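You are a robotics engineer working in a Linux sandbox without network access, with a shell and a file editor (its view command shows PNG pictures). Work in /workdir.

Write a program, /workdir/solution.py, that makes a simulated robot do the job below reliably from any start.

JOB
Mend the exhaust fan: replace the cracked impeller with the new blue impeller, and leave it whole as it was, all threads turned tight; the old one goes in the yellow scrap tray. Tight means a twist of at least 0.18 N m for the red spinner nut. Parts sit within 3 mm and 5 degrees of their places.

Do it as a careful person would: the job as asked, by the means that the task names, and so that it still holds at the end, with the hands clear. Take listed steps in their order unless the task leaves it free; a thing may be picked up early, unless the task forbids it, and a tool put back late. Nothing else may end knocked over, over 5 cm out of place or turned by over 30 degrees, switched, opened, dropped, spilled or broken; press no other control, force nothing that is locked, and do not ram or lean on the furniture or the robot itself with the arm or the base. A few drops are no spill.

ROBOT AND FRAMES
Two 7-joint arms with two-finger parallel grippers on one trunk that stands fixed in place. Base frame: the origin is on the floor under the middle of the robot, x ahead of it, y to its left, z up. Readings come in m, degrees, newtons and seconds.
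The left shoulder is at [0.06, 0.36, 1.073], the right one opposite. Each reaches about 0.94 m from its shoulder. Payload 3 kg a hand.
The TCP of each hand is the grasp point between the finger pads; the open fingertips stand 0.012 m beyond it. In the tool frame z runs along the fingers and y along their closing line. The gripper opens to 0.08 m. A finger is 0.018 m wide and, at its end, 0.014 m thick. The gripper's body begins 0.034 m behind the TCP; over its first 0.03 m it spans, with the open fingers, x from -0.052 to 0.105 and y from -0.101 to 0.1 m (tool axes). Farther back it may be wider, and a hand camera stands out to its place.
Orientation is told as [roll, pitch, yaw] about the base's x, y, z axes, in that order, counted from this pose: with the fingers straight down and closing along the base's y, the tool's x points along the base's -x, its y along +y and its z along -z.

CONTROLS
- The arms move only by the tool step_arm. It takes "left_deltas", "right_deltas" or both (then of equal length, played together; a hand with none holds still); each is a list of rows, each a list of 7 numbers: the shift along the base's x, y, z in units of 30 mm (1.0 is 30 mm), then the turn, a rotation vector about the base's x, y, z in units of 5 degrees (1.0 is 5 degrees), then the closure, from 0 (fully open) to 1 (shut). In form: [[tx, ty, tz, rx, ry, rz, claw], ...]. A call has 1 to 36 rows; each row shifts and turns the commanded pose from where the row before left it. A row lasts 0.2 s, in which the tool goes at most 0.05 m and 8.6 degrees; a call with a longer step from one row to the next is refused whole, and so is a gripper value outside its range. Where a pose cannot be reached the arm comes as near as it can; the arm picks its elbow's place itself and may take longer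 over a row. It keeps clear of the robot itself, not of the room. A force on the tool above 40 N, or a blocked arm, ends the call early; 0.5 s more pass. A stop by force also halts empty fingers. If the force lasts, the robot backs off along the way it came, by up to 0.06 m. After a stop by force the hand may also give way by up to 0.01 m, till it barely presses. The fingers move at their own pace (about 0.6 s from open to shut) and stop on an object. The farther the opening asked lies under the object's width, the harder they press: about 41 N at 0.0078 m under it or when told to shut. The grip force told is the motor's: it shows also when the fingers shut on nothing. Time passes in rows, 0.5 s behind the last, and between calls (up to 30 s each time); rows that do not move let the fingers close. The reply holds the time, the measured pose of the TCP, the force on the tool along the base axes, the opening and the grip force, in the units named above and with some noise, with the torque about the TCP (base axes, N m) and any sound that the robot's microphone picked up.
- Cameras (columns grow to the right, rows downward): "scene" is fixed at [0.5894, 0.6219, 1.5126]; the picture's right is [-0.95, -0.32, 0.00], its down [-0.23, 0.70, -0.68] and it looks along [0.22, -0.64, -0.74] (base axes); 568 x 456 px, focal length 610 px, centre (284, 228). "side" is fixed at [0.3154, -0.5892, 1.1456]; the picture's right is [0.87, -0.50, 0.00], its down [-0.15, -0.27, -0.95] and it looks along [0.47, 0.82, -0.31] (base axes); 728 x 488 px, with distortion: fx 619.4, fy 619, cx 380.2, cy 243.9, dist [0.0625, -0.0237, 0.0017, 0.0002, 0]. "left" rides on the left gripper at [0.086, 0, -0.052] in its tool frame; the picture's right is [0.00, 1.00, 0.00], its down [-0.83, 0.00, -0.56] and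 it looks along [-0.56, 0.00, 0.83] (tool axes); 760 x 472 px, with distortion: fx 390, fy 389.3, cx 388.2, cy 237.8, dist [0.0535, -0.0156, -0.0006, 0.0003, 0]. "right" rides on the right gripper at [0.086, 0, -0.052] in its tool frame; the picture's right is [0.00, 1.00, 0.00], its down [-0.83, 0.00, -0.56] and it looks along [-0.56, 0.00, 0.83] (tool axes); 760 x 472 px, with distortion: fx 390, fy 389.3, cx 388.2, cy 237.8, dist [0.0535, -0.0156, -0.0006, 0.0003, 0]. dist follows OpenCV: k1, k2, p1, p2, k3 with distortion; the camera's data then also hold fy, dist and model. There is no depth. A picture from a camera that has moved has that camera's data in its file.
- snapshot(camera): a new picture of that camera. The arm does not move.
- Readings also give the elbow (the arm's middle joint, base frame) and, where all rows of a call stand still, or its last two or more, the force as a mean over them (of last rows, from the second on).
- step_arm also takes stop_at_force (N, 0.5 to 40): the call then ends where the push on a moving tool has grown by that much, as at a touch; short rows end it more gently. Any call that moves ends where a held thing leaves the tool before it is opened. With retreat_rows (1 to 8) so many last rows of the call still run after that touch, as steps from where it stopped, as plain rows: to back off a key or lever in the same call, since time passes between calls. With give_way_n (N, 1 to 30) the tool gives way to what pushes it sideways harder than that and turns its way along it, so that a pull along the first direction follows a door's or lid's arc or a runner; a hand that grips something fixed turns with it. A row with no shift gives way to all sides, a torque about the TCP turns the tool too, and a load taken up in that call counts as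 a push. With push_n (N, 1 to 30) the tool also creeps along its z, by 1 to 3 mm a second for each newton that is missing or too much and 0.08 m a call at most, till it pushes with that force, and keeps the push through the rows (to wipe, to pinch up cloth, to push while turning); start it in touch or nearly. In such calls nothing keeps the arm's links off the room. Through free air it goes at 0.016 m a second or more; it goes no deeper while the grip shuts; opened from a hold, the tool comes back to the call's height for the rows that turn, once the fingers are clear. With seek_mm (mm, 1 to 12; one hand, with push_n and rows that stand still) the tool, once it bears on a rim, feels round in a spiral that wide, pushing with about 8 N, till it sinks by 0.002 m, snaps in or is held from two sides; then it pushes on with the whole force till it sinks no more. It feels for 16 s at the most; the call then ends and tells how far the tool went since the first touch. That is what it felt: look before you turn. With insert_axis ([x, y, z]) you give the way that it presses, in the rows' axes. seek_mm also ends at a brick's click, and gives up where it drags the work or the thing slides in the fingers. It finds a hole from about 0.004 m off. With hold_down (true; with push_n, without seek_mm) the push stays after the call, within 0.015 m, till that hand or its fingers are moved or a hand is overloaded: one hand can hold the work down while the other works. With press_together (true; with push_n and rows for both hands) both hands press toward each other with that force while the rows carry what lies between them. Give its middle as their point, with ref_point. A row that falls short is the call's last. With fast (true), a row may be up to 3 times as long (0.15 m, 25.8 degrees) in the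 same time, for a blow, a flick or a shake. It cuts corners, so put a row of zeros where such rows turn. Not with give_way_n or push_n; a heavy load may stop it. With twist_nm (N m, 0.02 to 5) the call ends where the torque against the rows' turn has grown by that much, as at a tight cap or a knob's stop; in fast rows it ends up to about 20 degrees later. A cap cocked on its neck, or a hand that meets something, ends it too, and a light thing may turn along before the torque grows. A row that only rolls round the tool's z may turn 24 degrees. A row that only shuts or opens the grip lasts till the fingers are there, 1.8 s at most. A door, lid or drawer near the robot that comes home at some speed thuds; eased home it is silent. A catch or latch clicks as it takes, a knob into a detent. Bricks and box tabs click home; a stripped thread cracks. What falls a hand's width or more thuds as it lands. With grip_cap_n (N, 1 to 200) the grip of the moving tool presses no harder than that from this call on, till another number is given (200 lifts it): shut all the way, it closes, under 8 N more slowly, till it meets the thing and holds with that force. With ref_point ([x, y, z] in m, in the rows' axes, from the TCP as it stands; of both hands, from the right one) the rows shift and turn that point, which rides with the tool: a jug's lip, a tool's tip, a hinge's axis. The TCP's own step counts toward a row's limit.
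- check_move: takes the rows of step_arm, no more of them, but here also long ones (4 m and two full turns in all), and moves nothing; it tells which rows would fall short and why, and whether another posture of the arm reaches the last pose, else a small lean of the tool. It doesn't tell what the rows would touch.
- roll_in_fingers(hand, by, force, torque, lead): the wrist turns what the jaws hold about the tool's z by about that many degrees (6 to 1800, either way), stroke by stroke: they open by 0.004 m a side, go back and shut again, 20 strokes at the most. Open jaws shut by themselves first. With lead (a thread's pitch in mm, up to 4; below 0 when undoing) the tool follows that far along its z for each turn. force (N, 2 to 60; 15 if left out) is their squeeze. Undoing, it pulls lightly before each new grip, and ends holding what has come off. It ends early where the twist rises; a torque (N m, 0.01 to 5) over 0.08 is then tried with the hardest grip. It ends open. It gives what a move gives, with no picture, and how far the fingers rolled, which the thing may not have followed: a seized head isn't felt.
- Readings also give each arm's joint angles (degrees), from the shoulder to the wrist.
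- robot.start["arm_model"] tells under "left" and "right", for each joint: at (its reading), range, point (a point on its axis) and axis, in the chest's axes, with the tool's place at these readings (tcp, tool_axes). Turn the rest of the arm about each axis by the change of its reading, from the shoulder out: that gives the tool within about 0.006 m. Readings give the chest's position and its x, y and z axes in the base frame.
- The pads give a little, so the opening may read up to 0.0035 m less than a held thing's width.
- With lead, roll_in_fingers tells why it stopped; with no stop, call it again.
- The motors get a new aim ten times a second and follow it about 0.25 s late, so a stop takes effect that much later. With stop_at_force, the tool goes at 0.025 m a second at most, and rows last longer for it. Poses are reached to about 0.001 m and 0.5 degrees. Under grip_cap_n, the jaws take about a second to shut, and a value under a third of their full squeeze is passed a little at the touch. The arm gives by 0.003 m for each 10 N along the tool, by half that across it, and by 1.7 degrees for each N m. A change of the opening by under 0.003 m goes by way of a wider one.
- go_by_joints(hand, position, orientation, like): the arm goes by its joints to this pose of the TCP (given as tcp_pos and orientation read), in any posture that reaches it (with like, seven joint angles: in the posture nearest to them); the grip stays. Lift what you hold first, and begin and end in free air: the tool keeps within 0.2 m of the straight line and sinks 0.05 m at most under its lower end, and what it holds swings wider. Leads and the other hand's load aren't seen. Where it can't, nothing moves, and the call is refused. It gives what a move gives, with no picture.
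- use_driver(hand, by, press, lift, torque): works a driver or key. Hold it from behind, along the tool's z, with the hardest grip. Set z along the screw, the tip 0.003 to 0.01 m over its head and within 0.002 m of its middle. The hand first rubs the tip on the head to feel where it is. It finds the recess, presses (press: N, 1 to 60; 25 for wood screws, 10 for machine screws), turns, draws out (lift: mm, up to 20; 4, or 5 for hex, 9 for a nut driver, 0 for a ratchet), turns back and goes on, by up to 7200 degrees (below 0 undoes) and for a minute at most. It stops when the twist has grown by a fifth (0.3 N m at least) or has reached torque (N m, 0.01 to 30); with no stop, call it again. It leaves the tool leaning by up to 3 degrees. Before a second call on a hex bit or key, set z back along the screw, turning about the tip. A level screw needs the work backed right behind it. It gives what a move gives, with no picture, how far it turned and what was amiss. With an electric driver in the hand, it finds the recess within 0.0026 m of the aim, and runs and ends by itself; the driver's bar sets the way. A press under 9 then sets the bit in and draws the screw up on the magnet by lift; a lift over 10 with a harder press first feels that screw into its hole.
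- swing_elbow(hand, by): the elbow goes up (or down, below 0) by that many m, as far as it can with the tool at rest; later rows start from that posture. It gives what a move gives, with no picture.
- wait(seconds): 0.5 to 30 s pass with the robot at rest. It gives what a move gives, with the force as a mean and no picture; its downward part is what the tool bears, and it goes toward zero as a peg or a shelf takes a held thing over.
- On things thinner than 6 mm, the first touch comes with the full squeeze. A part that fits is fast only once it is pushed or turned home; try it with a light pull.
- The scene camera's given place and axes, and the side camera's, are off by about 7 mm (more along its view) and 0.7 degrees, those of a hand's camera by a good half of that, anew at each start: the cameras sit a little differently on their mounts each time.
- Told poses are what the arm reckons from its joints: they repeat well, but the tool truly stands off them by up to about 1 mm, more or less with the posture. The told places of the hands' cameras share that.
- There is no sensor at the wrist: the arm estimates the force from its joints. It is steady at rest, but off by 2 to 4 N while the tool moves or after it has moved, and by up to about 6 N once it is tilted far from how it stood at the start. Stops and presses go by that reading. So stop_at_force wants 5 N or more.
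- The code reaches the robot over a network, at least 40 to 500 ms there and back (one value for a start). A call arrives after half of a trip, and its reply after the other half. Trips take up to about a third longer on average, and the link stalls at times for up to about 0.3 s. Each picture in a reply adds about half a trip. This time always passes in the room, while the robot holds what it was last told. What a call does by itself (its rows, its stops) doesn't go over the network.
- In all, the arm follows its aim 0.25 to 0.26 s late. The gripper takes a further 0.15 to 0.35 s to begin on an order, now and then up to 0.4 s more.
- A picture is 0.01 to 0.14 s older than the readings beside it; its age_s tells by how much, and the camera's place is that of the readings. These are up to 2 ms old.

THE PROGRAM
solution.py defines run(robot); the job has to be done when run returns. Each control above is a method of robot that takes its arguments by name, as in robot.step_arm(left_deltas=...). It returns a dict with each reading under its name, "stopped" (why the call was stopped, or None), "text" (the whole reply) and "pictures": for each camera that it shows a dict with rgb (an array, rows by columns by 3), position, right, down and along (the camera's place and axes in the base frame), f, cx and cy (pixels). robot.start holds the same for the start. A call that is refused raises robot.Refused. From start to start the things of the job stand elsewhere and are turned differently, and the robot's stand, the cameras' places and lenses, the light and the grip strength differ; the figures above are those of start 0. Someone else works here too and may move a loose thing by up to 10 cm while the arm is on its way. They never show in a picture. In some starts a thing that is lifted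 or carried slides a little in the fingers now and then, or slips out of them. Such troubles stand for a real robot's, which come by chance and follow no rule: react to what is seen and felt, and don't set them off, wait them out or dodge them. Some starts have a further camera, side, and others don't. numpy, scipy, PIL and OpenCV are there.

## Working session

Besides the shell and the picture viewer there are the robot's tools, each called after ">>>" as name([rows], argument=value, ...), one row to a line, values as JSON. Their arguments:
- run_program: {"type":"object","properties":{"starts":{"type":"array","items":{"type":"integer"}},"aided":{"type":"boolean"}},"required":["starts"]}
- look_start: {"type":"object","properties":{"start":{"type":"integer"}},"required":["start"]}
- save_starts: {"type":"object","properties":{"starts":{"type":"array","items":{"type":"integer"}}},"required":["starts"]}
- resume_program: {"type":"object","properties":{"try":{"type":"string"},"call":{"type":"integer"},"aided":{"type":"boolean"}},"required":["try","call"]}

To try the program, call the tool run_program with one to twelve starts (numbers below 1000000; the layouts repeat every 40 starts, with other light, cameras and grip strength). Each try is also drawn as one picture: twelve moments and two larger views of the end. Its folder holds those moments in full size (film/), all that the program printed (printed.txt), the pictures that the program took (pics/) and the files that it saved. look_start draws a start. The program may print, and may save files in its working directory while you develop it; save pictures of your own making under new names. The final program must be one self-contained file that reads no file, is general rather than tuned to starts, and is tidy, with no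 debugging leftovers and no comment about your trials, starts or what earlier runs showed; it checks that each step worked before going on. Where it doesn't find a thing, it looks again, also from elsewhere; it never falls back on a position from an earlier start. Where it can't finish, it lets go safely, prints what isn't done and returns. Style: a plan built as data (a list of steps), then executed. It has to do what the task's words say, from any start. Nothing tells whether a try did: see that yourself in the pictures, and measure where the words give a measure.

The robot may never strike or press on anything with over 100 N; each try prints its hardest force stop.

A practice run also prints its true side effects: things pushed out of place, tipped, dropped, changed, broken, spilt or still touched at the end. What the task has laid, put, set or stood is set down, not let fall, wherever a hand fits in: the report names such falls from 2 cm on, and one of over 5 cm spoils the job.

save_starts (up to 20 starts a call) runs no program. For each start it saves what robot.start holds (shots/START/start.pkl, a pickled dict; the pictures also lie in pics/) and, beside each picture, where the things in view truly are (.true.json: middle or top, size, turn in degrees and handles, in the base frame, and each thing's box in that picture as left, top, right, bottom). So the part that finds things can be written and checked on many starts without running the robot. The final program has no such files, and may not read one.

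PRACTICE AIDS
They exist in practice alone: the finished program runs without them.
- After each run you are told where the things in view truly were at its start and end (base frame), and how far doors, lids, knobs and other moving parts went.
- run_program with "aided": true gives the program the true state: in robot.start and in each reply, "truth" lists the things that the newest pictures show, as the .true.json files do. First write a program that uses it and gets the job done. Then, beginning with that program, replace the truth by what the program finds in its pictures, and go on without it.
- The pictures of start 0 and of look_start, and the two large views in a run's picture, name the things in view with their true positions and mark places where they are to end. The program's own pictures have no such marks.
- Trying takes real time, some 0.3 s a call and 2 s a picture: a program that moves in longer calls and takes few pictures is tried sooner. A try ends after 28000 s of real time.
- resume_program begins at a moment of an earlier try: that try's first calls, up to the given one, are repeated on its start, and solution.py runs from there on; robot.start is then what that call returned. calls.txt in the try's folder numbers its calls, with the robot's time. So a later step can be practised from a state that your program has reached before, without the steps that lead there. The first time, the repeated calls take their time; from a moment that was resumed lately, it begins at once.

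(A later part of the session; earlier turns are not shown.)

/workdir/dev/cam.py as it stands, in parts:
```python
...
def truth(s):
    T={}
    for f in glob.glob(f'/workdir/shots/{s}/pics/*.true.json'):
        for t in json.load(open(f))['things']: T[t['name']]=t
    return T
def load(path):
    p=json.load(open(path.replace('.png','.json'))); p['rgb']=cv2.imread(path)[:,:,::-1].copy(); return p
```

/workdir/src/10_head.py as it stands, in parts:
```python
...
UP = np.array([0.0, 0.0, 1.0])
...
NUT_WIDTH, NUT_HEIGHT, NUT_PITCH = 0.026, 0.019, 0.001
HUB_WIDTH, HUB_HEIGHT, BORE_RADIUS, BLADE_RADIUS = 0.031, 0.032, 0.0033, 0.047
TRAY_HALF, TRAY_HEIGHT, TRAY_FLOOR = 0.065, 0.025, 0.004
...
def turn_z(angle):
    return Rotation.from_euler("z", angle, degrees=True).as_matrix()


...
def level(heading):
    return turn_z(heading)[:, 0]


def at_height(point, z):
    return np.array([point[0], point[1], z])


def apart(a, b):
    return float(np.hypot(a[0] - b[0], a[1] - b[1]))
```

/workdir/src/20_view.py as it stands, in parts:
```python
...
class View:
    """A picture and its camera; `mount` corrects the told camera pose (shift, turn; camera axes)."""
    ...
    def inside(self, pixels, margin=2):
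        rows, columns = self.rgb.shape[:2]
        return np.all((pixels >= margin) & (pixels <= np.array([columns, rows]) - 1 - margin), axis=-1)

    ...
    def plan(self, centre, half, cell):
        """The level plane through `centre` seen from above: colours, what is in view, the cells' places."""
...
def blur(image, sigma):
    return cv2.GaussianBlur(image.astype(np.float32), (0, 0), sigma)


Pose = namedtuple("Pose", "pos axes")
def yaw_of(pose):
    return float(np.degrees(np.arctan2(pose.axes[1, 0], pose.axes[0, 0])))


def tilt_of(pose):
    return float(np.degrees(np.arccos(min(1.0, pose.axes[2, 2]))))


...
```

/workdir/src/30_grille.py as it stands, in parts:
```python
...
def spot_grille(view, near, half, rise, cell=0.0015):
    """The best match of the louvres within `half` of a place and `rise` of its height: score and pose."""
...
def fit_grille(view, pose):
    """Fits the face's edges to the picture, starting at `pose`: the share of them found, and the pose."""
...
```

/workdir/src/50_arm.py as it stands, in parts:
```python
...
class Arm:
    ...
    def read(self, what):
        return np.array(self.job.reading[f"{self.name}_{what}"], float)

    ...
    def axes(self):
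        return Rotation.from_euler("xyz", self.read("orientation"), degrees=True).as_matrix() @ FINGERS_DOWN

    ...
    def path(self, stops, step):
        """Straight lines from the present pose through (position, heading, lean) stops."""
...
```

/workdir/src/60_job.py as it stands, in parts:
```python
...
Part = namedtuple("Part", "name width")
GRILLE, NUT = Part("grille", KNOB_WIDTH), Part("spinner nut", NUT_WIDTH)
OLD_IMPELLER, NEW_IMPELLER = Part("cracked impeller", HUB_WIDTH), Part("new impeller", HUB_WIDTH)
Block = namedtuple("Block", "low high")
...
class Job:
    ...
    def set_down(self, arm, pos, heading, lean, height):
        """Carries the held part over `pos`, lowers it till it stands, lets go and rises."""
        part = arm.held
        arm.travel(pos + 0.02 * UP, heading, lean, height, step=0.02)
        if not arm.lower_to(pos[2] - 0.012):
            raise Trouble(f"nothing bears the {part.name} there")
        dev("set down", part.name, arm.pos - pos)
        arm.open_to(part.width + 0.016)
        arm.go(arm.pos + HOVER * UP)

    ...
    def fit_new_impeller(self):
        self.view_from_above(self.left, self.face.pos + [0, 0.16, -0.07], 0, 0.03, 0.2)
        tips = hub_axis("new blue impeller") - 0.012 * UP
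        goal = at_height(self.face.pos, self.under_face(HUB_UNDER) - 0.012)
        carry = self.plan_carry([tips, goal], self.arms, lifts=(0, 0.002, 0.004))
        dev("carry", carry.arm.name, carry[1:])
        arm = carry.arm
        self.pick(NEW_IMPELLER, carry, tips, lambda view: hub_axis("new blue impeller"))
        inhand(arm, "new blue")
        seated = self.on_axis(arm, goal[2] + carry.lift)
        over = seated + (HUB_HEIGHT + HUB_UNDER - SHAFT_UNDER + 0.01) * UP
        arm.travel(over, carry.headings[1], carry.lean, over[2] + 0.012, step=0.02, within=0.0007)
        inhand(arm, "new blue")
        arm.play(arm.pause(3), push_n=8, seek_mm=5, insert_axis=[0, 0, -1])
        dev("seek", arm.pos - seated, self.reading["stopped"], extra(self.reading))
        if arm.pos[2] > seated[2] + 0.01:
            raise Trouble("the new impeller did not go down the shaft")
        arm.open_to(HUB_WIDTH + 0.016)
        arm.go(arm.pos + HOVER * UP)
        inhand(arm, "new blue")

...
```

```bash
cd /workdir; for s in 0 1 2 4 5 6 7 23; do echo "--$s"; grep -E "true|set down|seek" runs/018_start$s/log.txt | sed 's/   true //; s/top-tcp //; s/top-fan //; s/\.,/,/g; s/\.\]/]/g; s/\.0000//; s/ (left.*//; s/ (right.*//' | tr '\n' ';' | sed 's/grille/G/g; s/spinner nut/N/g; s/nut/N/g; s/cracked impeller/O/g; s/cracked/O/g; s/new blue/B/g; s/set down/sd/g'; echo; done; python - <<'E'
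import json
for s in (0,1,2,4,5,6,7,23):
    S=json.load(open(f'/workdir/runs/018_start{s}/shots.json')); last={}
    for i,x in enumerate(S):
        for t in x['truth']:
            if 'centre' in t:
                n=t['name']
                if n in last and last[n]!=t['centre'] and not any(k in n for k in('module','nut','grille','cracked')): print(s,i,x['step'][:12],n,last[n],t['centre'])
                last[n]=t['centre']
E
```

```text
--0
G [0,0,-3] [0,0,11] -90 0;sd G [-0.0001,0.0012,-0.0005];G [1,0,-72] [20,656,92] -90 0;N [1,0,-66] [0,0,-8] -90 0;N [0,1,4] [0,1,11] 100 0;sd N [0,0.0001,-0.0005];N [1,1,-65] [-52,52,-8] 63 0;O [1,-0,-2] [1,-1,-26] -83 0;sd O [0.0003,-0.0001,0.0004];O [1,0,-72] [11,-175,-56] -84 0;B [-0,-0,0] [-53,179,-60] -79 0;B [-0,1,1] [-0,0,23] -151 0;seek [-0.0002,0,0.0003]  3;B [1,0,-69] [-0,0,-26] -151 0;N [0,-0,4] [-52,52,-8] 63 0;N [0,0,4] [1,0,8] 123 0;seek [-0.0001,-0.0002,-0.0014]  3;N [0,0,5] [0,0,-2] -28 0;N [-0,1,6] [0,0,-8] 110 0;N [0,0,5] [0,0,-8] 108 0;N [0,0,5] [0,0,-8] 101 0;G [0,1,-2] [20,657,92] -90 0;G [1,-0,-2] [1,0,37] -90 0;G [0,-0,-73] [0,0,11] -90 0;
--1
G [-0,-0,-2] [0,0,11] -90 0;sd G [0.0009,0.0017,0];G [1,0,-71] [21,657,92] -90 0;N [1,-1,-67] [0,0,-8] -90 0;N [0,0,4] [0,0,11] 103 0;sd N [0.0012,0.0003,-0.0009];N [-0,-1,-66] [-51,-53,-8] 25 0;O [0,-0,1] [0,-1,-25] -90 0;sd O [0.0004,-0.0005,-0.0005];O [1,0,-69] [11,-175,-56] -54 0;B [0,0,-0] [47,171,-60] 144 0;B [1,-0,-3] [1,-0,20] 106 0;seek [-0.0016,0.0001,0.0036]  3;B [1,0,-72] [-0,-0,-26] 106 0;N [0,-0,4] [-51,-53,-7] 25 0;N [0,1,4] [0,1,7] 86 0;seek [-0.0002,-0.0006,-0.0023] None ['the right tool went since the first touch: [0.0, -0.0001, -0.0003]'];N [0,-1,5] [0,0,-2] -65 0;N [2,1,6] [0,0,-8] 77 0;N [-0,-0,4] [0,0,-8] 74 0;N [0,-0,4] [0,0,-8] 64 0;G [-1,0,-1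] [20,657,92] -90 0;G [-1,0,-5] [0,0,32] -89 0;seek [0.0003,0.0001,0.0033]  3;G [-1,-1,-74] [0,0,11] -90 0;
--2
G [-0,1,-2] [0,0,11] -90 0;sd G [0.0008,0.0013,0.0065];G [0,1,-78] [20,657,92] -90 0;N [-1,2,-66] [0,0,-8] -90 0;N [-0,2,4] [0,0,11] 96 0;sd N [0.001,-0,-0.0008];N [0,1,-66] [-51,53,-8] 59 0;O [1,-0,-1] [-0,-1,-26] -83 0;sd O [-0.0001,-0.0003,0.0005];O [1,1,-70] [11,-174,-56] -6 0;B [-0,0,0] [65,137,-60] 116 0;B [-1,1,1] [-1,1,24] 37 0;seek [0.0012,-0.0003,-0.0006]  3;B [-2,1,-69] [0,-0,-26] 37 0;N [1,1,3] [-50,54,-8] 59 0;N [0,1,4] [1,1,7] 119 0;seek [-0.0003,-0.0001,-0.0014]  3;N [-0,1,4] [0,0,-2] -32 0;N [1,1,6] [0,0,-8] 180 0;N [-1,1,4] [0,0,-8] 148 0;N [-0,1,4] [0,0,-8] 116 0;G [-3,0,-2] [19,657,92] -89 0;
--4
G [1,1,-1] [0,0,11] -90 0;sd G [-0.0017,0.0014,-0.0007];G [1,1,-71] [19,657,92] -90 0;N [-0,1,-66] [0,0,-8] -90 0;N [1,1,4] [0,0,11] 102 1;sd N [0.0001,-0.0001,-0.0006];N [0,-0,-66] [-52,52,-8] 65 0;O [-1,-0,2] [-0,-1,-25] -82 0;sd O [0.0009,0.0005,0.0058];O [1,-1,-74] [11,-175,-56] -14 0;B [0,0,-0] [96,163,-60] -74 0;B [0,1,0] [-0,0,23] -139 1;seek [0.0003,-0.0006,0.0011]  3;B [0,1,-70] [-0,-1,-26] -139 0;N [1,1,4] [-51,53,-8] 65 0;N [0,1,4] [0,0,7] 126 0;seek [0.0004,-0,-0.0011]  3;N [1,1,4] [0,0,-2] -24 0;
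--5
G [-1,-1,-0] [0,0,11] -90 0;sd G [0.0005,-0.0008,-0.0014];G [1,-0,-70] [21,654,92] -90 0;N [-2,-1,-66] [0,0,-8] -90 0;N [1,0,5] [2,1,11] 101 0;sd N [0.0008,-0,-0.0006];N [1,1,-65] [-51,53,-8] 64 0;O [1,-0,1] [-0,0,-26] -84 0;sd O [0.0001,0.0003,0.0008];O [1,0,-69] [11,-174,-56] -17 0;B [1,-0,1] [-22,160,-60] 89 1;B [0,1,0] [0,0,22] 118 0;seek [-0.0006,-0.0001,0.0009]  3;B [0,-1,-69] [0,0,-26] 118 0;N [-0,0,4] [-51,53,-8] 64 0;N [-1,-1,5] [-1,0,7] 123 0;seek [-0.0001,-0,-0.001]  3;N [0,-1,5] [0,0,-2] -27 0;
--6
G [1,1,-3] [0,0,11] -90 0;sd G [-0.0006,0.0012,-0.0009];G [1,-0,-73] [20,656,92] -91 0;N [0,2,-66] [0,0,-8] -90 0;N [1,0,5] [1,-1,11] 102 0;sd N [-0.0007,0.0004,-0.0004];N [0,-0,-65] [-53,-53,-8] 25 0;O [0,0,1] [-0,0,-26] -82 0;sd O [0.0013,-0.0012,-0.0002];O [1,0,-68] [11,-176,-56] -37 0;B [0,0,0] [-34,136,-60] -128 0;B [-1,1,0] [-1,1,22] 173 0;seek [-0.0001,-0.0004,0.0012]  3;B [0,1,-70] [-1,-0,-26] 173 0;N [0,1,5] [-53,-52,-8] 25 0;N [0,1,4] [0,0,6] 87 0;seek [0.0002,0.0004,0.0003]  3;N [0,1,4] [0,0,-2] -63 0;
--7
G [-0,0,-2] [0,0,11] -90 0;sd G [0.0004,0.0018,-0.0001];G [-0,-1,-71] [20,656,92] -90 0;N [-0,2,-66] [0,0,-8] -90 0;N [-1,-1,3] [-1,-1,10] 103 0;sd N [0.0003,-0.0002,-0.0009];N [0,-0,-66] [-52,51,-8] 66 0;O [-2,0,0] [-0,0,-26] -82 0;sd O [0.001,0.0003,0.0003];O [0,-1,-70] [10,-175,-56] -15 0;B [-0,0,-0] [35,140,-60] 142 0;B [0,-1,1] [0,-0,24] -161 1;seek [-0.0008,-0,0.0001]  3;B [1,-0,-71] [0,-0,-26] -162 0;N [-0,0,3] [-52,51,-8] 66 0;N [0,0,3] [0,0,7] 126 0;seek [0,-0.0002,-0.0012] None ['the left tool went since the first touch: [-0.0001, 0.0, -0.0003]'];N [-0,0,4] [0,0,-2] 18 0;N [-0,-0,5] [0,0,-8] 116 0;N [0,-0,3] [0,0,-8] 113 0;N [0,-0,3] [0,0,-8] 111 0;G [1,-1,-1] [20,655,92] -90 0;G [1,-0,-1] [2,0,37] -90 0;G [1,-1,-71] [0,0,11] -90 0;
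--23
G [0,0,-3] [0,0,11] -90 0;sd G [0,0.0019,0.007];G [1,1,-80] [20,657,92] -90 0;N [-1,2,-65] [0,0,-8] -90 0;N [0,1,4] [0,-1,11] 102 0;sd N [0.0011,-0,-0.0005];N [-0,-0,-66] [-52,-52,-8] 25 0;O [-0,1,0] [-0,0,-26] -82 0;sd O [0.001,-0.0003,0.004];O [1,1,-74] [10,-174,-56] -44 0;B [0,-0,-2] [-33,159,-60] -49 0;B [-0,0,-2] [-0,1,22] -52 0;seek [-0.0006,-0.0004,0.001]  3;B [1,-0,-71] [-0,-0,-26] -52 0;N [-1,1,3] [-53,-51,-8] 25 0;N [-1,0,4] [0,-1,7] 85 0;seek [-0.0001,0.0002,-0.002]  3;N [-0,1,5] [0,0,-2] -64 0;N [-1,1,6] [0,0,-8] 74 0;N [-1,0,4] [0,0,-8] 71 0;N [-0,1,5] [0,0,-8] 67 0;G [-1,-0,-3] [20,657,92] -90 0;G [-1,1,-3] [-1,1,37] -90 0;G [-1,0,-74] [0,0,11] -90 0;
0 20 fit the new  new blue impeller [0.732, 0.237, 0.756] [0.783, 0.059, 0.84]
0 21 fit the new  new blue impeller [0.783, 0.059, 0.84] [0.783, 0.059, 0.79]
1 20 fit the new  new blue impeller [0.73, 0.132, 0.756] [0.685, -0.038, 0.837]
1 21 fit the new  new blue impeller [0.685, -0.038, 0.837] [0.684, -0.038, 0.79]
2 20 fit the new  new blue impeller [0.799, 0.149, 0.756] [0.736, 0.012, 0.84]
2 21 fit the new  new blue impeller [0.736, 0.012, 0.84] [0.737, 0.011, 0.79]
2 26 tighten the  new blue impeller [0.737, 0.011, 0.79] [0.732, 0.011, 0.79]
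4 20 fit the new  new blue impeller [0.782, 0.171, 0.756] [0.683, 0.009, 0.839]
4 21 fit the new  new blue impeller [0.683, 0.009, 0.839] [0.683, 0.008, 0.79]
4 26 tighten the  new blue impeller [0.683, 0.008, 0.79] [0.687, 0.012, 0.79]
5 19 fit the new  new blue impeller [0.712, 0.172, 0.756] [0.713, 0.172, 0.756]
5 20 fit the new  new blue impeller [0.713, 0.172, 0.756] [0.734, 0.012, 0.839]
5 21 fit the new  new blue impeller [0.734, 0.012, 0.839] [0.734, 0.012, 0.79]
5 26 tighten the  new blue impeller [0.734, 0.012, 0.79] [0.733, 0.011, 0.79]
6 20 fit the new  new blue impeller [0.7, -0.006, 0.756] [0.732, -0.139, 0.839]
6 21 fit the new  new blue impeller [0.732, -0.139, 0.839] [0.732, -0.14, 0.79]
6 26 tighten the  new blue impeller [0.732, -0.14, 0.79] [0.733, -0.14, 0.79]
7 19 fit the new  new blue impeller [0.719, 0.201, 0.756] [0.718, 0.201, 0.756]
7 20 fit the new  new blue impeller [0.718, 0.201, 0.756] [0.683, 0.059, 0.84]
7 21 fit the new  new blue impeller [0.683, 0.059, 0.84] [0.683, 0.059, 0.79]
23 20 fit the new  new blue impeller [0.753, 0.117, 0.756] [0.786, -0.041, 0.838]
23 21 fit the new  new blue impeller [0.786, -0.041, 0.838] [0.786, -0.042, 0.79]
```

```bash
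cd /workdir; cat > dev/data.py <<'E'
import sys,json,glob,os; sys.path.insert(0,'/workdir/dev')
import cam
exec(''.join(open(f).read() for f in sorted(glob.glob('/workdir/src/[1-4]*.py'))))
def shots(run):
    S=json.load(open(f'{run}/shots.json')); F=[f for f in sorted(glob.glob(f'{run}/pics/*.png')) if not os.path.basename(f).startswith('000')]
    assert len(S)==len(F),(len(S),len(F))
    for x,f in zip(S,F):
        x['file']=f; x['T']={t['name']:t for t in x['truth'] or []}
    return S
def view(x): return View(cam.load(x['file']),np.array(x['mount'] or [0]*6))
def hub(t): return at_height(np.array(t['centre'])-0.0022*level(t['yaw']),t['foot_top_z'][1])
def sheet(ims,cols,out='/workdir/pics/a.png'):
    H=max(i.shape[0] for i in ims); W=max(i.shape[1] for i in ims); c=np.zeros((-(-len(ims)//cols)*H,cols*W,3),np.uint8)
    for n,i in enumerate(ims):
        if i.ndim==2: i=np.dstack([i]*3)
        c[n//cols*H:n//cols*H+i.shape[0],n%cols*W:n%cols*W+i.shape[1]]=np.clip(i,0,255)
    cv2.imwrite(out,c[:,:,::-1])
E
cat > /tmp/a.py <<'E'
exec(open('/workdir/dev/data.py').read())
S=shots('runs/018_start0')
print([(i,x['camera'][0],x['step'][:7],round(x['tcp'][2],3),round(x['gap'],3)) for i,x in enumerate(S)])
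ims=[]
for s in (0,1,2,5,23):
    S=shots(f'runs/018_start{s}')
    for i in (10,22,14,18):
        v=view(S[i]); ims.append(v.rgb[130:350,240:540])
sheet(ims,4)
E
python /tmp/a.py
```

```text
[(0, 'r', 'line th', 0.964, 0.08), (1, 'r', 'line th', 0.963, 0.08), (2, 'r', 'line th', 0.964, 0.08), (3, 'l', 'line th', 0.961, 0.08), (4, 'l', 'line th', 0.962, 0.08), (5, 'l', 'line th', 0.961, 0.08), (6, 'l', 'find a ', 1.14, 0.08), (7, 'l', 'find a ', 1.139, 0.08), (8, 'l', 'take th', 0.847, 0.041), (9, 'l', 'take th', 0.996, 0.058), (10, 'l', 'unscrew', 0.891, 0.042), (11, 'l', 'unscrew', 0.84, 0.025), (12, 'l', 'unscrew', 0.89, 0.042), (13, 'r', 'put the', 0.962, 0.08), (14, 'r', 'put the', 0.878, 0.055), (15, 'r', 'put the', 0.808, 0.031), (16, 'r', 'put the', 0.848, 0.047), (17, 'l', 'fit the', 0.962, 0.042), (18, 'l', 'fit the', 0.842, 0.055), (19, 'l', 'fit the', 0.772, 0.031), (20, 'l', 'fit the', 0.855, 0.031), (21, 'l', 'fit the', 0.875, 0.047), (22, 'l', 'start t', 0.892, 0.05), (23, 'l', 'start t', 0.821, 0.025), (24, 'l', 'start t', 0.837, 0.025), (25, 'l', 'start t', 0.826, 0.025), (26, 'l', 'tighten', 0.819, 0.025), (27, 'l', 'tighten', 0.82, 0.025), (28, 'l', 'tighten', 0.82, 0.025), (29, 'l', 'put the', 1.037, 0.066), (30, 'l', 'put the', 0.926, 0.041), (31, 'l', 'put the', 0.872, 0.041), (32, 'l', 'put the', 0.917, 0.058)]
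```

View /workdir/pics/a.png

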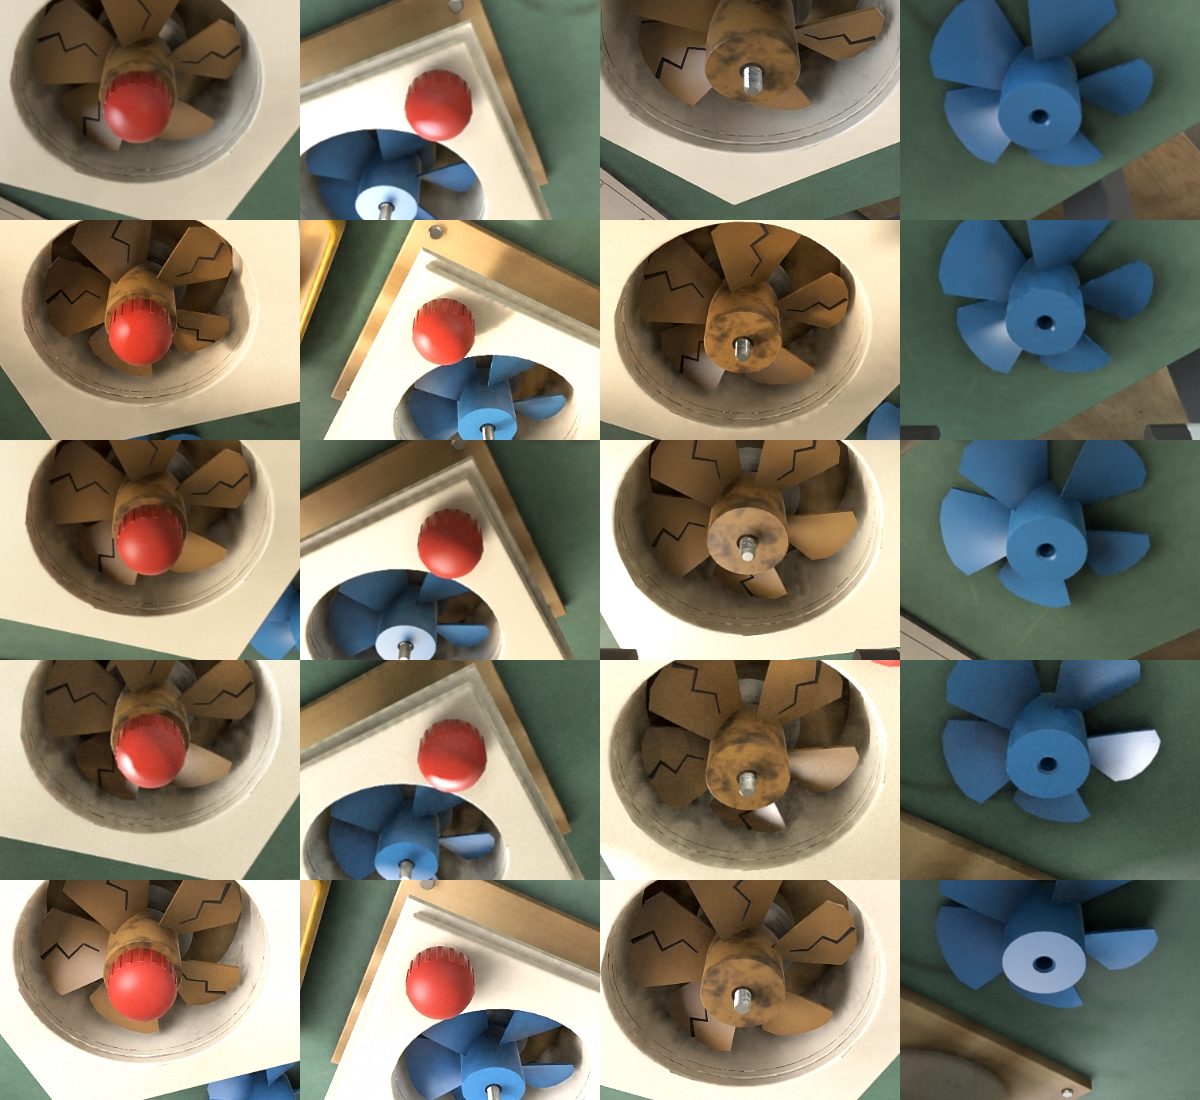

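```bash
cd /workdir; cat > /tmp/a.py <<'E'
exec(open('/workdir/dev/data.py').read())
ims=[]
for s,idx in ((0,(6,13,17)),(6,(7,13,17)),(5,(6,20,24)),(1,(8,31,16))):
    S=shots(f'runs/018_start{s}')
    for i in idx:
        v=view(S[i]); ims.append(cv2.resize(v.rgb,None,fx=.56,fy=.56,interpolation=cv2.INTER_AREA))
sheet(ims,3)
E
python /tmp/a.py
```

```text
(no output)
```

View /workdir/pics/a.png

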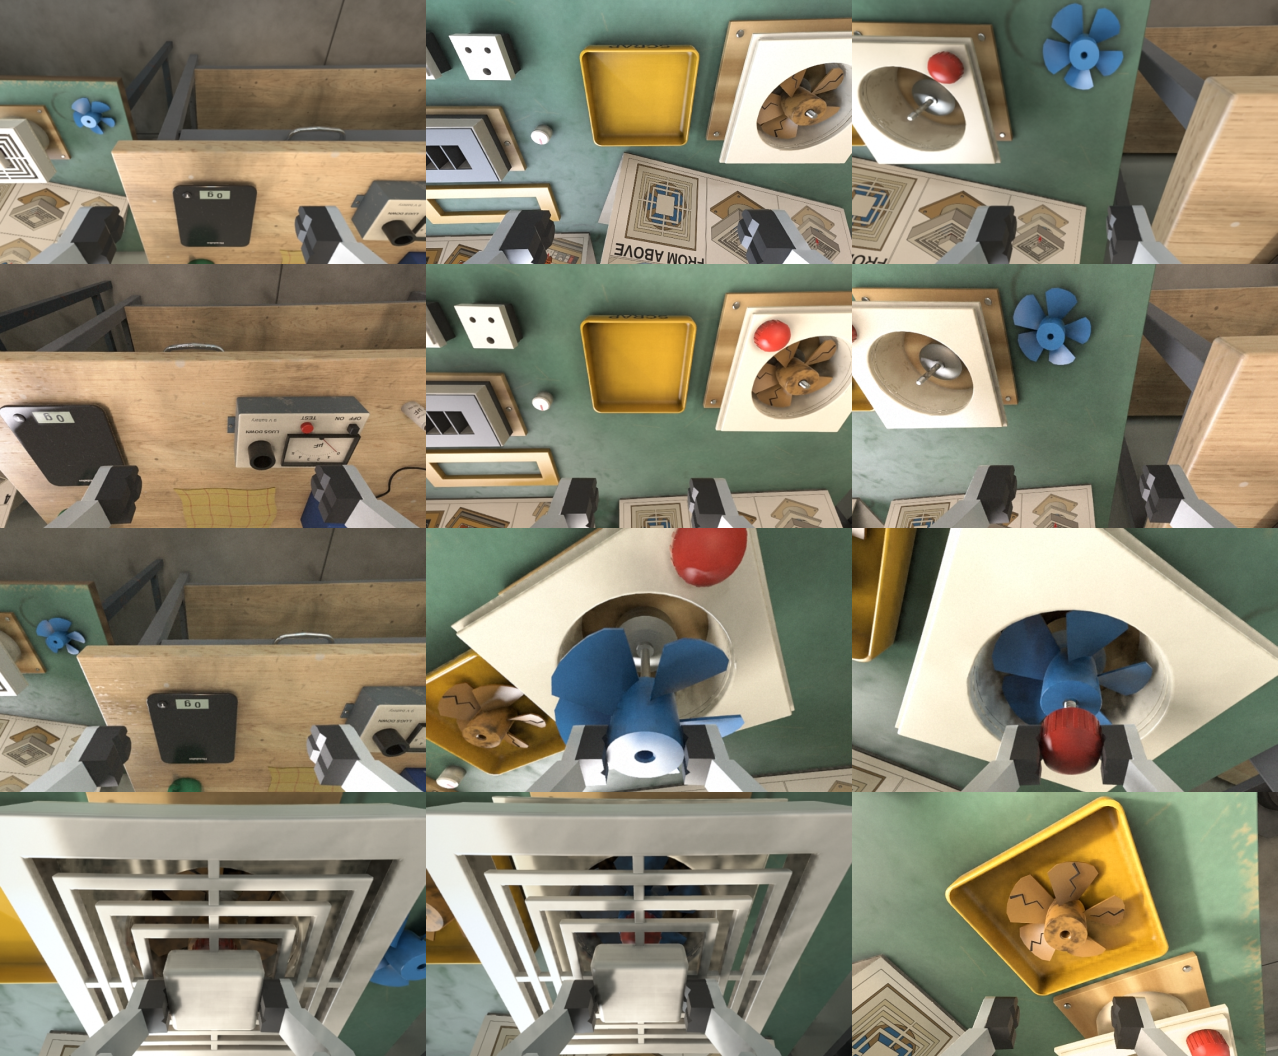

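```bash
cd /workdir; cat > src/40_things.py <<'E'

def hue_mask(colours, low, high, saturation, value=30):
    """Where the hue lies between two angles and the colour is strong enough."""
    hue, strength, bright = cv2.split(cv2.cvtColor(colours.astype(np.float32), cv2.COLOR_RGB2HSV))
    return ((hue - low) % 360 < high - low) & (strength > saturation) & (bright > value)


def is_red(colours):
    return hue_mask(colours, -20, 14, 0.45)


def is_blue(colours):
    return hue_mask(colours, 192, 240, 0.3)


def is_brown(colours):
    return hue_mask(colours, 14, 45, 0.35, 20)


def is_yellow(colours):
    return hue_mask(colours, 36, 58, 0.68)


def is_wood(colours):
    return hue_mask(colours, 12, 48, 0.14, 70) & ~is_yellow(colours)


def find_nut(view, near, half):
    """The middle of the red nut within `half` of a place, by its outline's direction and width, or None."""
    red = is_red(blur(view.rgb, 0.8)).astype(np.uint8)
    red = cv2.morphologyEx(red, cv2.MORPH_OPEN, np.ones((5, 5), np.uint8))
    found = []
    for contour in cv2.findContours(red, cv2.RETR_EXTERNAL, cv2.CHAIN_APPROX_NONE)[0]:
        hull = cv2.convexHull(contour)
        if cv2.contourArea(hull) < 200 or cv2.contourArea(contour) < 0.7 * cv2.contourArea(hull):
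            continue
        if not view.inside(hull[:, 0]).all():
            continue
        rays = view.rays(hull[:, 0])
        rays /= np.linalg.norm(rays, axis=1, keepdims=True)
        way = rays.mean(0) / np.linalg.norm(rays.mean(0))
        across = np.cross(way, view.axes[1]) if way[2] < -0.99 else np.cross(way, UP)
        across /= np.linalg.norm(across)
        along = np.cross(way, across)
        outline = (rays @ np.c_[across, along]).astype(np.float32)
        moments = cv2.moments(outline * 1000)
        way = way + (across * moments["m10"] + along * moments["m01"]) / moments["m00"] / 1000
        width, length = np.ptp(outline, axis=0) + 1 / view.lens[0, 0]
        middle = view.eye + way * NUT_WIDTH / width
        if 0.7 < length / width < 1.25 and apart(middle, near) < half and abs(middle[2] - near[2]) < 0.1:
            found.append(middle)
    return min(found, key=lambda middle: np.linalg.norm(middle - near), default=None)


@lru_cache(maxsize=None)
def ring_filters(inner, outer, cell):
    """A ring's mean as a filter, and the two filters that count the edges running along it."""
    steps = np.arange(-np.ceil(outer / cell) - 1, np.ceil(outer / cell) + 2) * cell
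    x, y = np.meshgrid(steps, steps, indexing="ij")
    radius, angle = np.hypot(x, y), np.arctan2(y, x)
    ring = np.clip(np.minimum(radius - inner, outer - radius) / cell + 0.5, 0, 1)
    ring /= ring.sum()
    return [f.astype(np.float32) for f in (ring, ring * np.cos(2 * angle), ring * np.sin(2 * angle))]


def hub_scores(colours, cell):
    """For each cell of a plan: how much it looks like the middle of a hub's top, rim and bore."""
    shade = np.log(blur(colours, 0.0004 / cell) + 12)
    dx, dy = np.gradient(shade, cell * 1000, axis=(0, 1))
    weight = 1 / (np.sum(dx * dx + dy * dy, -1) + 0.003)
    lengthwise, slanted = np.sum(dx * dx - dy * dy, -1) * weight, np.sum(2 * dx * dy, -1) * weight

    def circle(radius):
        _, cosine, sine = ring_filters(radius - 0.0004, radius + 0.0004, cell)
        return cv2.filter2D(lengthwise, -1, cosine) + cv2.filter2D(slanted, -1, sine)

    def mean(inner, outer):
        return cv2.filter2D(shade.mean(-1), -1, ring_filters(inner, outer, cell)[0])

    dark = np.clip((mean(0.005, 0.009) - mean(-1, BORE_RADIUS)) / 0.3, 0, 1)
    return 0.6 * circle(HUB_WIDTH / 2) + 0.2 * circle(BORE_RADIUS) + 0.2 * dark


def find_hub(view, near, half, heights, is_coloured):
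    """The middle of an impeller's hub top within `half` of a place, at one of the heights, or None."""
    best = (HUB_SCORE, None)
    cell = 0.0004 if half < 0.05 else 0.0007
    for z in heights:
        colours, seen, places = view.plan(at_height(near, z), half + HUB_WIDTH, cell)
        share = cv2.filter2D(is_coloured(colours).astype(np.float32), -1, ring_filters(0.006, 0.03, cell)[0])
        scores = hub_scores(colours, cell) * seen * (share > 0.25)
        scores *= np.linalg.norm((places - near)[..., :2], axis=-1) <= half
        peak = np.unravel_index(scores.argmax(), scores.shape)
        if scores[peak] > best[0]:
            best = (float(scores[peak]), places[peak])
    return best


def find_tray(view, near, half):
    """The middle of the yellow tray's rim, on the level of `near`, or None."""
    cell = 0.002
    colours, seen, places = view.plan(near, half + 2 * TRAY_HALF, cell)
    yellow = (is_yellow(colours) & seen).astype(np.float32)
    steps = np.arange(-52, 53) * cell
    best = (TRAY_SCORE, None)
    for yaw in range(-45, 45, 5):
        ring = np.abs(np.stack(np.meshgrid(steps, steps, indexing="ij"), -1) @ turn_z(yaw)[:2, :2]).max(-1)
        inner, outer = (ring > TRAY_HALF - 0.014) & (ring <= TRAY_HALF), (ring > TRAY_HALF) & (ring < TRAY_HALF + 0.008)
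        match = cv2.filter2D(yellow, -1, inner / inner.sum() - outer / outer.sum(), borderType=cv2.BORDER_CONSTANT)
        peak = np.unravel_index(match.argmax(), match.shape)
        if match[peak] > best[0]:
            best = (float(match[peak]), Pose(places[peak], turn_z(yaw)))
    return best


def find_bench(views, near, rise):
    """The bare wooden top that two views show around a place: its cells' places, and which are bare."""
    def common(z, cell):
        plans = [view.plan(at_height(near, z), 0.36, cell) for view in views]
        bare = np.all([is_wood(blur(colours, 1)) & seen for colours, seen, _ in plans], 0).astype(np.uint8)
        return [colours.mean(-1) for colours, _, _ in plans], bare, plans[0][2]

    def agreement(z):
        greys, bare, _ = common(z, 0.0015)
        inner = cv2.erode(bare, np.ones((9, 9), np.uint8)) > 0
        first, second = (np.clip(blur(grey, 0.8) - blur(grey, 3), -4, 4)[inner] for grey in greys)
        return first @ second / np.sqrt((first @ first) * (second @ second) + 1e-6)

    heights = near[2] + np.arange(-rise, rise, 0.004)
    scores = [agreement(z) for z in heights]
    _, bare, places = common(heights[np.argmax(scores)], 0.003)
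    return max(scores), bare, places, scores

HUB_SCORE=0.0
TRAY_SCORE=0.0
E
cat > /tmp/a.py <<'E'
exec(open('/workdir/dev/data.py').read())
np.set_printoptions(precision=1,suppress=True,linewidth=200)
import time
for s in (0,1,2,4,5,6,7,23):
    S=shots(f'runs/018_start{s}'); out=f'{s}: '
    for i in (10,12,22,11,23,24):
        x=S[i]; t=x['T']['red spinner nut']; c=at_height(t['centre'],t['foot_top_z'][0]+0.008); v=view(x)
        m=find_nut(v,c,0.1)
        if m is None: out+=' None'; continue
        q=v.eye+(m-v.eye)*(c[2]-v.eye[2])/(m[2]-v.eye[2]); h=level(x['ori'][2]); e=(q-c)*1000
        out+=f' [{e@h:.1f} {np.cross(h,e)[2]:.1f} dz {1000*(m[2]-c[2]):.1f}]'
    print(out)
for s in (0,1,2,4,5,6,7,23):
    S=shots(f'runs/018_start{s}'); out=f'{s}: '
    for i,n,half in ((17,'new blue impeller',.15),(18,'new blue impeller',.03),(19,'new blue impeller',.03),(20,'new blue impeller',.03),(21,'new blue impeller',.03),(14,'cracked impeller',.03),(16,'cracked impeller',.03)):
        x=S[i]; c=hub(x['T'][n]); v=view(x)
        sc,m=find_hub(v,c+[0.003,0.003,0],half,[c[2]] if half>.1 else c[2]+np.arange(-.012,.0121,.002),is_blue if 'blue' in n else is_brown)
        out+=f' {sc:.2f}{(m-c)*1000}'
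    print(out)
for s in (0,1,2,4,5,6,7,23):
    S=shots(f'runs/018_start{s}'); out=f'{s}: '
    for i in (13,16,14):
        x=S[i]; c=at_height(S[13]['T']['yellow scrap tray']['centre'],0.765); v=view(x)
        sc,m=find_tray(v,c+[.02,.02,0],.12); out+=f' {sc:.2f}{(m.pos-c)*1000} {yaw_of(m):.0f}'
    print(out)
E
python /tmp/a.py
```

```text
0:  [-0.5 0.2 dz 3.3] [-0.7 0.2 dz 2.9] [-1.1 -0.2 dz 0.1] [-1.2 -0.1 dz 3.4] [-3.1 0.5 dz 1.3] [-1.4 0.1 dz 0.7]
1:  [0.6 0.7 dz 4.9] [1.0 0.3 dz 2.3] [0.2 1.6 dz 0.7] [0.6 0.1 dz 5.4] [-0.1 1.5 dz 0.7] [0.4 0.6 dz 4.8]
2:  [0.4 -0.7 dz 2.5] [0.8 -1.3 dz 3.5] [1.8 -0.6 dz -0.3] [-0.5 -1.0 dz 5.0] [0.5 -0.3 dz 2.9] [-0.6 -0.8 dz 2.2]
4:  [-1.5 0.0 dz 4.1] [-1.0 0.3 dz 4.0] [-0.7 0.0 dz -0.1] [-3.1 1.0 dz 2.8] [-3.4 -0.4 dz 2.6] [-4.0 0.8 dz 0.1]
5:  [-0.9 0.9 dz 2.5] [-1.3 0.3 dz -0.5] [-2.4 0.4 dz 1.1] [-2.9 0.1 dz 1.4] [-5.0 0.5 dz -1.0] [-3.1 0.2 dz -0.8]
6:  [-3.3 -0.6 dz 4.3] [-3.1 0.1 dz 3.9] [-2.1 -1.4 dz 2.1] None None [-4.5 -0.1 dz 2.8]
7:  [-0.4 -0.6 dz 3.3] [-0.9 -0.8 dz 4.0] [0.2 -0.9 dz 1.6] [-1.0 -0.5 dz 4.3] [-0.2 -0.5 dz 5.4] [-1.4 -0.8 dz 2.9]
23:  [-2.1 -1.2 dz 5.8] [-2.4 0.1 dz 3.9] [-1.6 -1.8 dz 2.9] [-2.5 2.2 dz 3.0] [-1.4 -2.8 dz 3.4] [-2.7 -1.5 dz 4.2]
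0:  0.95[-1.2  0.2  0. ] 0.84[-1.4 -0.6  2. ] 0.78[-1.8 -2.2  2. ] 0.69[ 2.2 -1.4 -2. ] 0.86[-1.8  0.2  2. ] 0.52[-1.4 -2.2  2. ] 0.72[-2.2 -3.   2. ]
1:  0.89[0.2 0.2 0. ] 0.83[-0.6 -1.   2. ] 0.78[-1.  -2.2  2. ] 0.80[0.6 0.2 0. ] 0.75[-0.6 -1.   2. ] 0.53[-3.  -0.6  4. ] 0.75[-1.4 -0.6  2. ]
2:  0.91[ 0.9 -1.2  0. ] 0.79[-1.  -2.6  4. ] 0.76[-0.6 -2.2  2. ] 0.34[-20.2  17.8  -2. ] 0.87[-1.4  0.2  4. ] 0.76[-3.   0.2  4. ] 0.73[-1.8 -2.6  4. ]
4:  0.86[-1.2 -1.2  0. ] 0.87[-2.6 -1.   2. ] 0.76[-3.4 -2.2  2. ] 0.33[ 11.   -6.6 -12. ] 0.85[-1.8  0.6  2. ] 0.72[-0.2 -0.6  2. ] 0.74[-0.6 -2.2  2. ]
5:  0.91[-1.2 -0.5  0. ] 0.93[-1.   0.2  0. ] 0.87[-0.2  0.2 -2. ] 0.49[-12.2   6.6   6. ] 0.64[-1.  1.  0.] 0.51[-2.6  0.2  2. ] 0.76[-2.2 -1.4  2. ]
6:  0.93[-1.2 -1.2  0. ] 0.83[-1.  -4.2  2. ] 0.61[-0.2 -3.   0. ] 0.59[-0.2 -3.   0. ] 0.65[-1.8 -2.6  2. ] 0.54[-1.4 -3.   2. ] 0.75[-0.6 -2.6  0. ]
7:  0.92[ 0.2 -1.2  0. ] 0.98[0.2 0.2 2. ] 0.46[ 9.8 32.2 -6. ] 0.34[-12.6 -19.8 -12. ] 0.90[-1.   0.6  2. ] 0.72[ 0.2 -0.2  2. ] 0.75[ 1. -1.  2.]
23:  0.92[-0.5  0.2  0. ] 0.99[-1.8  1.8  2. ] 0.45[ -2.6  28.6 -12. ] 0.41[ -1.   32.6 -12. ] 0.88[-1.   2.2  2. ] 0.53[-0.2 -3.   2. ] 0.82[-1.4 -5.   4. ]
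0:  0.69[-2.  2.  0.] 0 0.62[-2.  0.  0.] 0 0.00[-132.  182.    0.] -45
1:  0.74[-4.  2.  0.] 0 0.74[2. 2. 0.] 0 0.24[-2.  6.  0.] 0
2:  0.49[-4.  0.  0.] 0 0.84[0. 0. 0.] 0 0.40[-2. 10.  0.] 0
4:  0.36[-2.  0.  0.] 0 0.64[ 0. -4.  0.] 0 0.25[-2. 10.  0.] 0
5:  0.76[-4.  0.  0.] 0 0.78[ 0. -2.  0.] 0 0.56[-4.  8.  0.] 0
6:  0.77[-2. -2.  0.] 0 0.87[ 0. -4.  0.] 0 0.32[-2.  6.  0.] 0
7:  0.29[-22.  20.   0.] 0 0.48[ 2. -2.  0.] 0 0.06[-8. 12.  0.] -5
23:  0.51[-2. -4.  0.] 0 0.79[ 0. -4.  0.] 0 0.19[-2.  4.  0.] 0
```

```bash
cd /workdir; cat > /tmp/a.py <<'E'
exec(open('/workdir/dev/data.py').read())
np.set_printoptions(precision=1,suppress=True,linewidth=200)
ims=[];ims2=[];ims3=[];ims4=[]
for s in (0,1,2,4,5,6,7,23):
    S=shots(f'runs/018_start{s}')
    x=S[13]; c=at_height(S[13]['T']['yellow scrap tray']['centre'],0.765); v=view(x)
    col,seen,_=v.plan(c+[0,.02,0],0.115,0.0015); ims.append(col)
    y=(col[...,:2].min(-1)-col[...,2])/(col.max(-1)+10); ims2.append(np.clip((y-0.28)/0.2,0,1)*255)
    g=np.array(cam.truth(s)['white grille']['centre'])
    sc,bare,places,scores=find_bench([view(S[6]),view(S[7])],np.array([g[0]+.05,g[1]+.55,0.88]),0.05)
    print(s,round(sc,2),places[0,0,2].round(3),np.round(scores[::3],2)*10)
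    ims3.append(cv2.resize(view(S[6]).plan(places[120,120],0.36,0.003)[0],(155,155),interpolation=cv2.INTER_AREA)); ims4.append(cv2.resize(bare*255,(155,155),interpolation=cv2.INTER_AREA))
    out=''
    for i in (8,30,31):
        if i<len(S) and S[i]['gap']>0.03 and S[i]['gap']<0.05:
            x=S[i]; t=x['T']['white grille']; c=at_height(t['centre'],t['foot_top_z'][1]-0.0115); v=view(x)
            sh,p=fit_grille(v,Pose(at_height(x['tcp'],x['tcp'][2]-0.0135),np.eye(3))); out+=f' | {sh:.2f} {(p.pos-c)*1000} {yaw_of(p):.1f} {tilt_of(p):.1f}'
            sc,q=spot_grille(v,at_height(x['tcp'],x['tcp'][2]-0.017),0.01,0.006);  sh,p=fit_grille(v,q); out+=f' ; {sc:.2f} {sh:.2f} {(p.pos-c)*1000}'
    print('   ',out)
sheet(ims+ims2+ims3+ims4,8)
E
python /tmp/a.py
```

```text
0 0.7 0.882 [-0.4 -0.8 -0.2  2.9  6.9  4.6  0.4 -0.6  0.3]
     | 0.54 [ 0.   0.2 -0. ] 0.2 0.2 ; 0.47 0.54 [ 0.   0.2 -0. ] | 0.52 [ 0.2 -0.3 -0. ] 0.0 0.1 ; 0.43 0.52 [ 0.2 -0.3 -0. ] | 0.53 [-0.2  0.3 -1.1] 0.2 0.6 ; 0.37 0.53 [-0.2  0.3 -1.1]
1 0.77 0.87 [-0.5 -0.8  2.3  7.5  4.7 -0.4 -0.8 -0.  -0.4]
     | 0.64 [ 0.9 -0.4  0.3] 0.4 0.1 ; 0.45 0.64 [ 0.9 -0.4  0.3] | 0.57 [ 0.8 -0.5  0.1] 0.1 0.2 ; 0.47 0.57 [ 0.8 -0.5  0.1] | 0.64 [ 0.8 -0.2 -0.2] 0.9 0.1 ; 0.48 0.64 [ 0.8 -0.2 -0.2]
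2 0.69 0.874 [-0.6 -0.8  0.2  4.1  6.8  1.6 -1.3 -0.6  0.7]
     | 0.61 [ 1.1 -0.4  0.6] 0.1 0.3 ; 0.41 0.61 [ 1.1 -0.4  0.6] | 0.61 [ 2.  -0.1  0.4] 0.6 0.2 ; 0.45 0.61 [ 2.  -0.1  0.4]
4 0.66 0.886 [-0.1 -0.3 -0.9 -0.4  4.1  5.9  0.5 -1.   0.3]
     | 0.60 [-1.1  0.1 -0.2] -0.5 0.2 ; 0.34 0.33 [ 1.2  3.5 -7.2]
5 0.67 0.882 [ 0.  -0.7 -1.1  1.1  6.   4.5 -0.4 -0.9  0.7]
     | 0.63 [ 0.2  1.1 -1.3] 0.6 0.1 ; 0.42 0.63 [ 0.2  1.1 -1.3]
6 0.65 0.878 [-0.5 -0.9 -0.2  3.3  6.5  2.  -1.5 -0.7  0.7]
     | 0.47 [ 0.4  0.  -0.6] 0.5 0.6 ; 0.31 0.29 [16.6  7.8 -4. ]
7 0.61 0.882 [-0.4 -0.7 -0.9  1.1  5.6  4.2  0.1 -0.8  0.2]
     | 0.59 [ 0.2 -0.4  0.5] 0.1 0.2 ; 0.37 0.60 [ 0.2 -0.4  0.5] | 0.60 [-0.   0.1  0.2] 0.2 0.0 ; 0.39 0.60 [-0.   0.1  0.2] | 0.60 [0.1 0.2 0.2] -0.1 0.1 ; 0.34 0.60 [0.1 0.2 0.2]
23 0.8 0.878 [-0.7 -1.2 -0.7  2.9  8.   4.8 -0.1 -1.5 -0.8]
     | 0.54 [-0.   0.7 -0.4] -0.1 0.2 ; 0.39 0.54 [-0.   0.7 -0.4] | 0.56 [ 0.1  0.9 -0.2] 0.0 0.2 ; 0.48 0.56 [ 0.1  0.9 -0.2] | 0.53 [ 0.4  0.2 -0.4] -0.3 0.4 ; 0.43 0.53 [ 0.4  0.2 -0.4]
```

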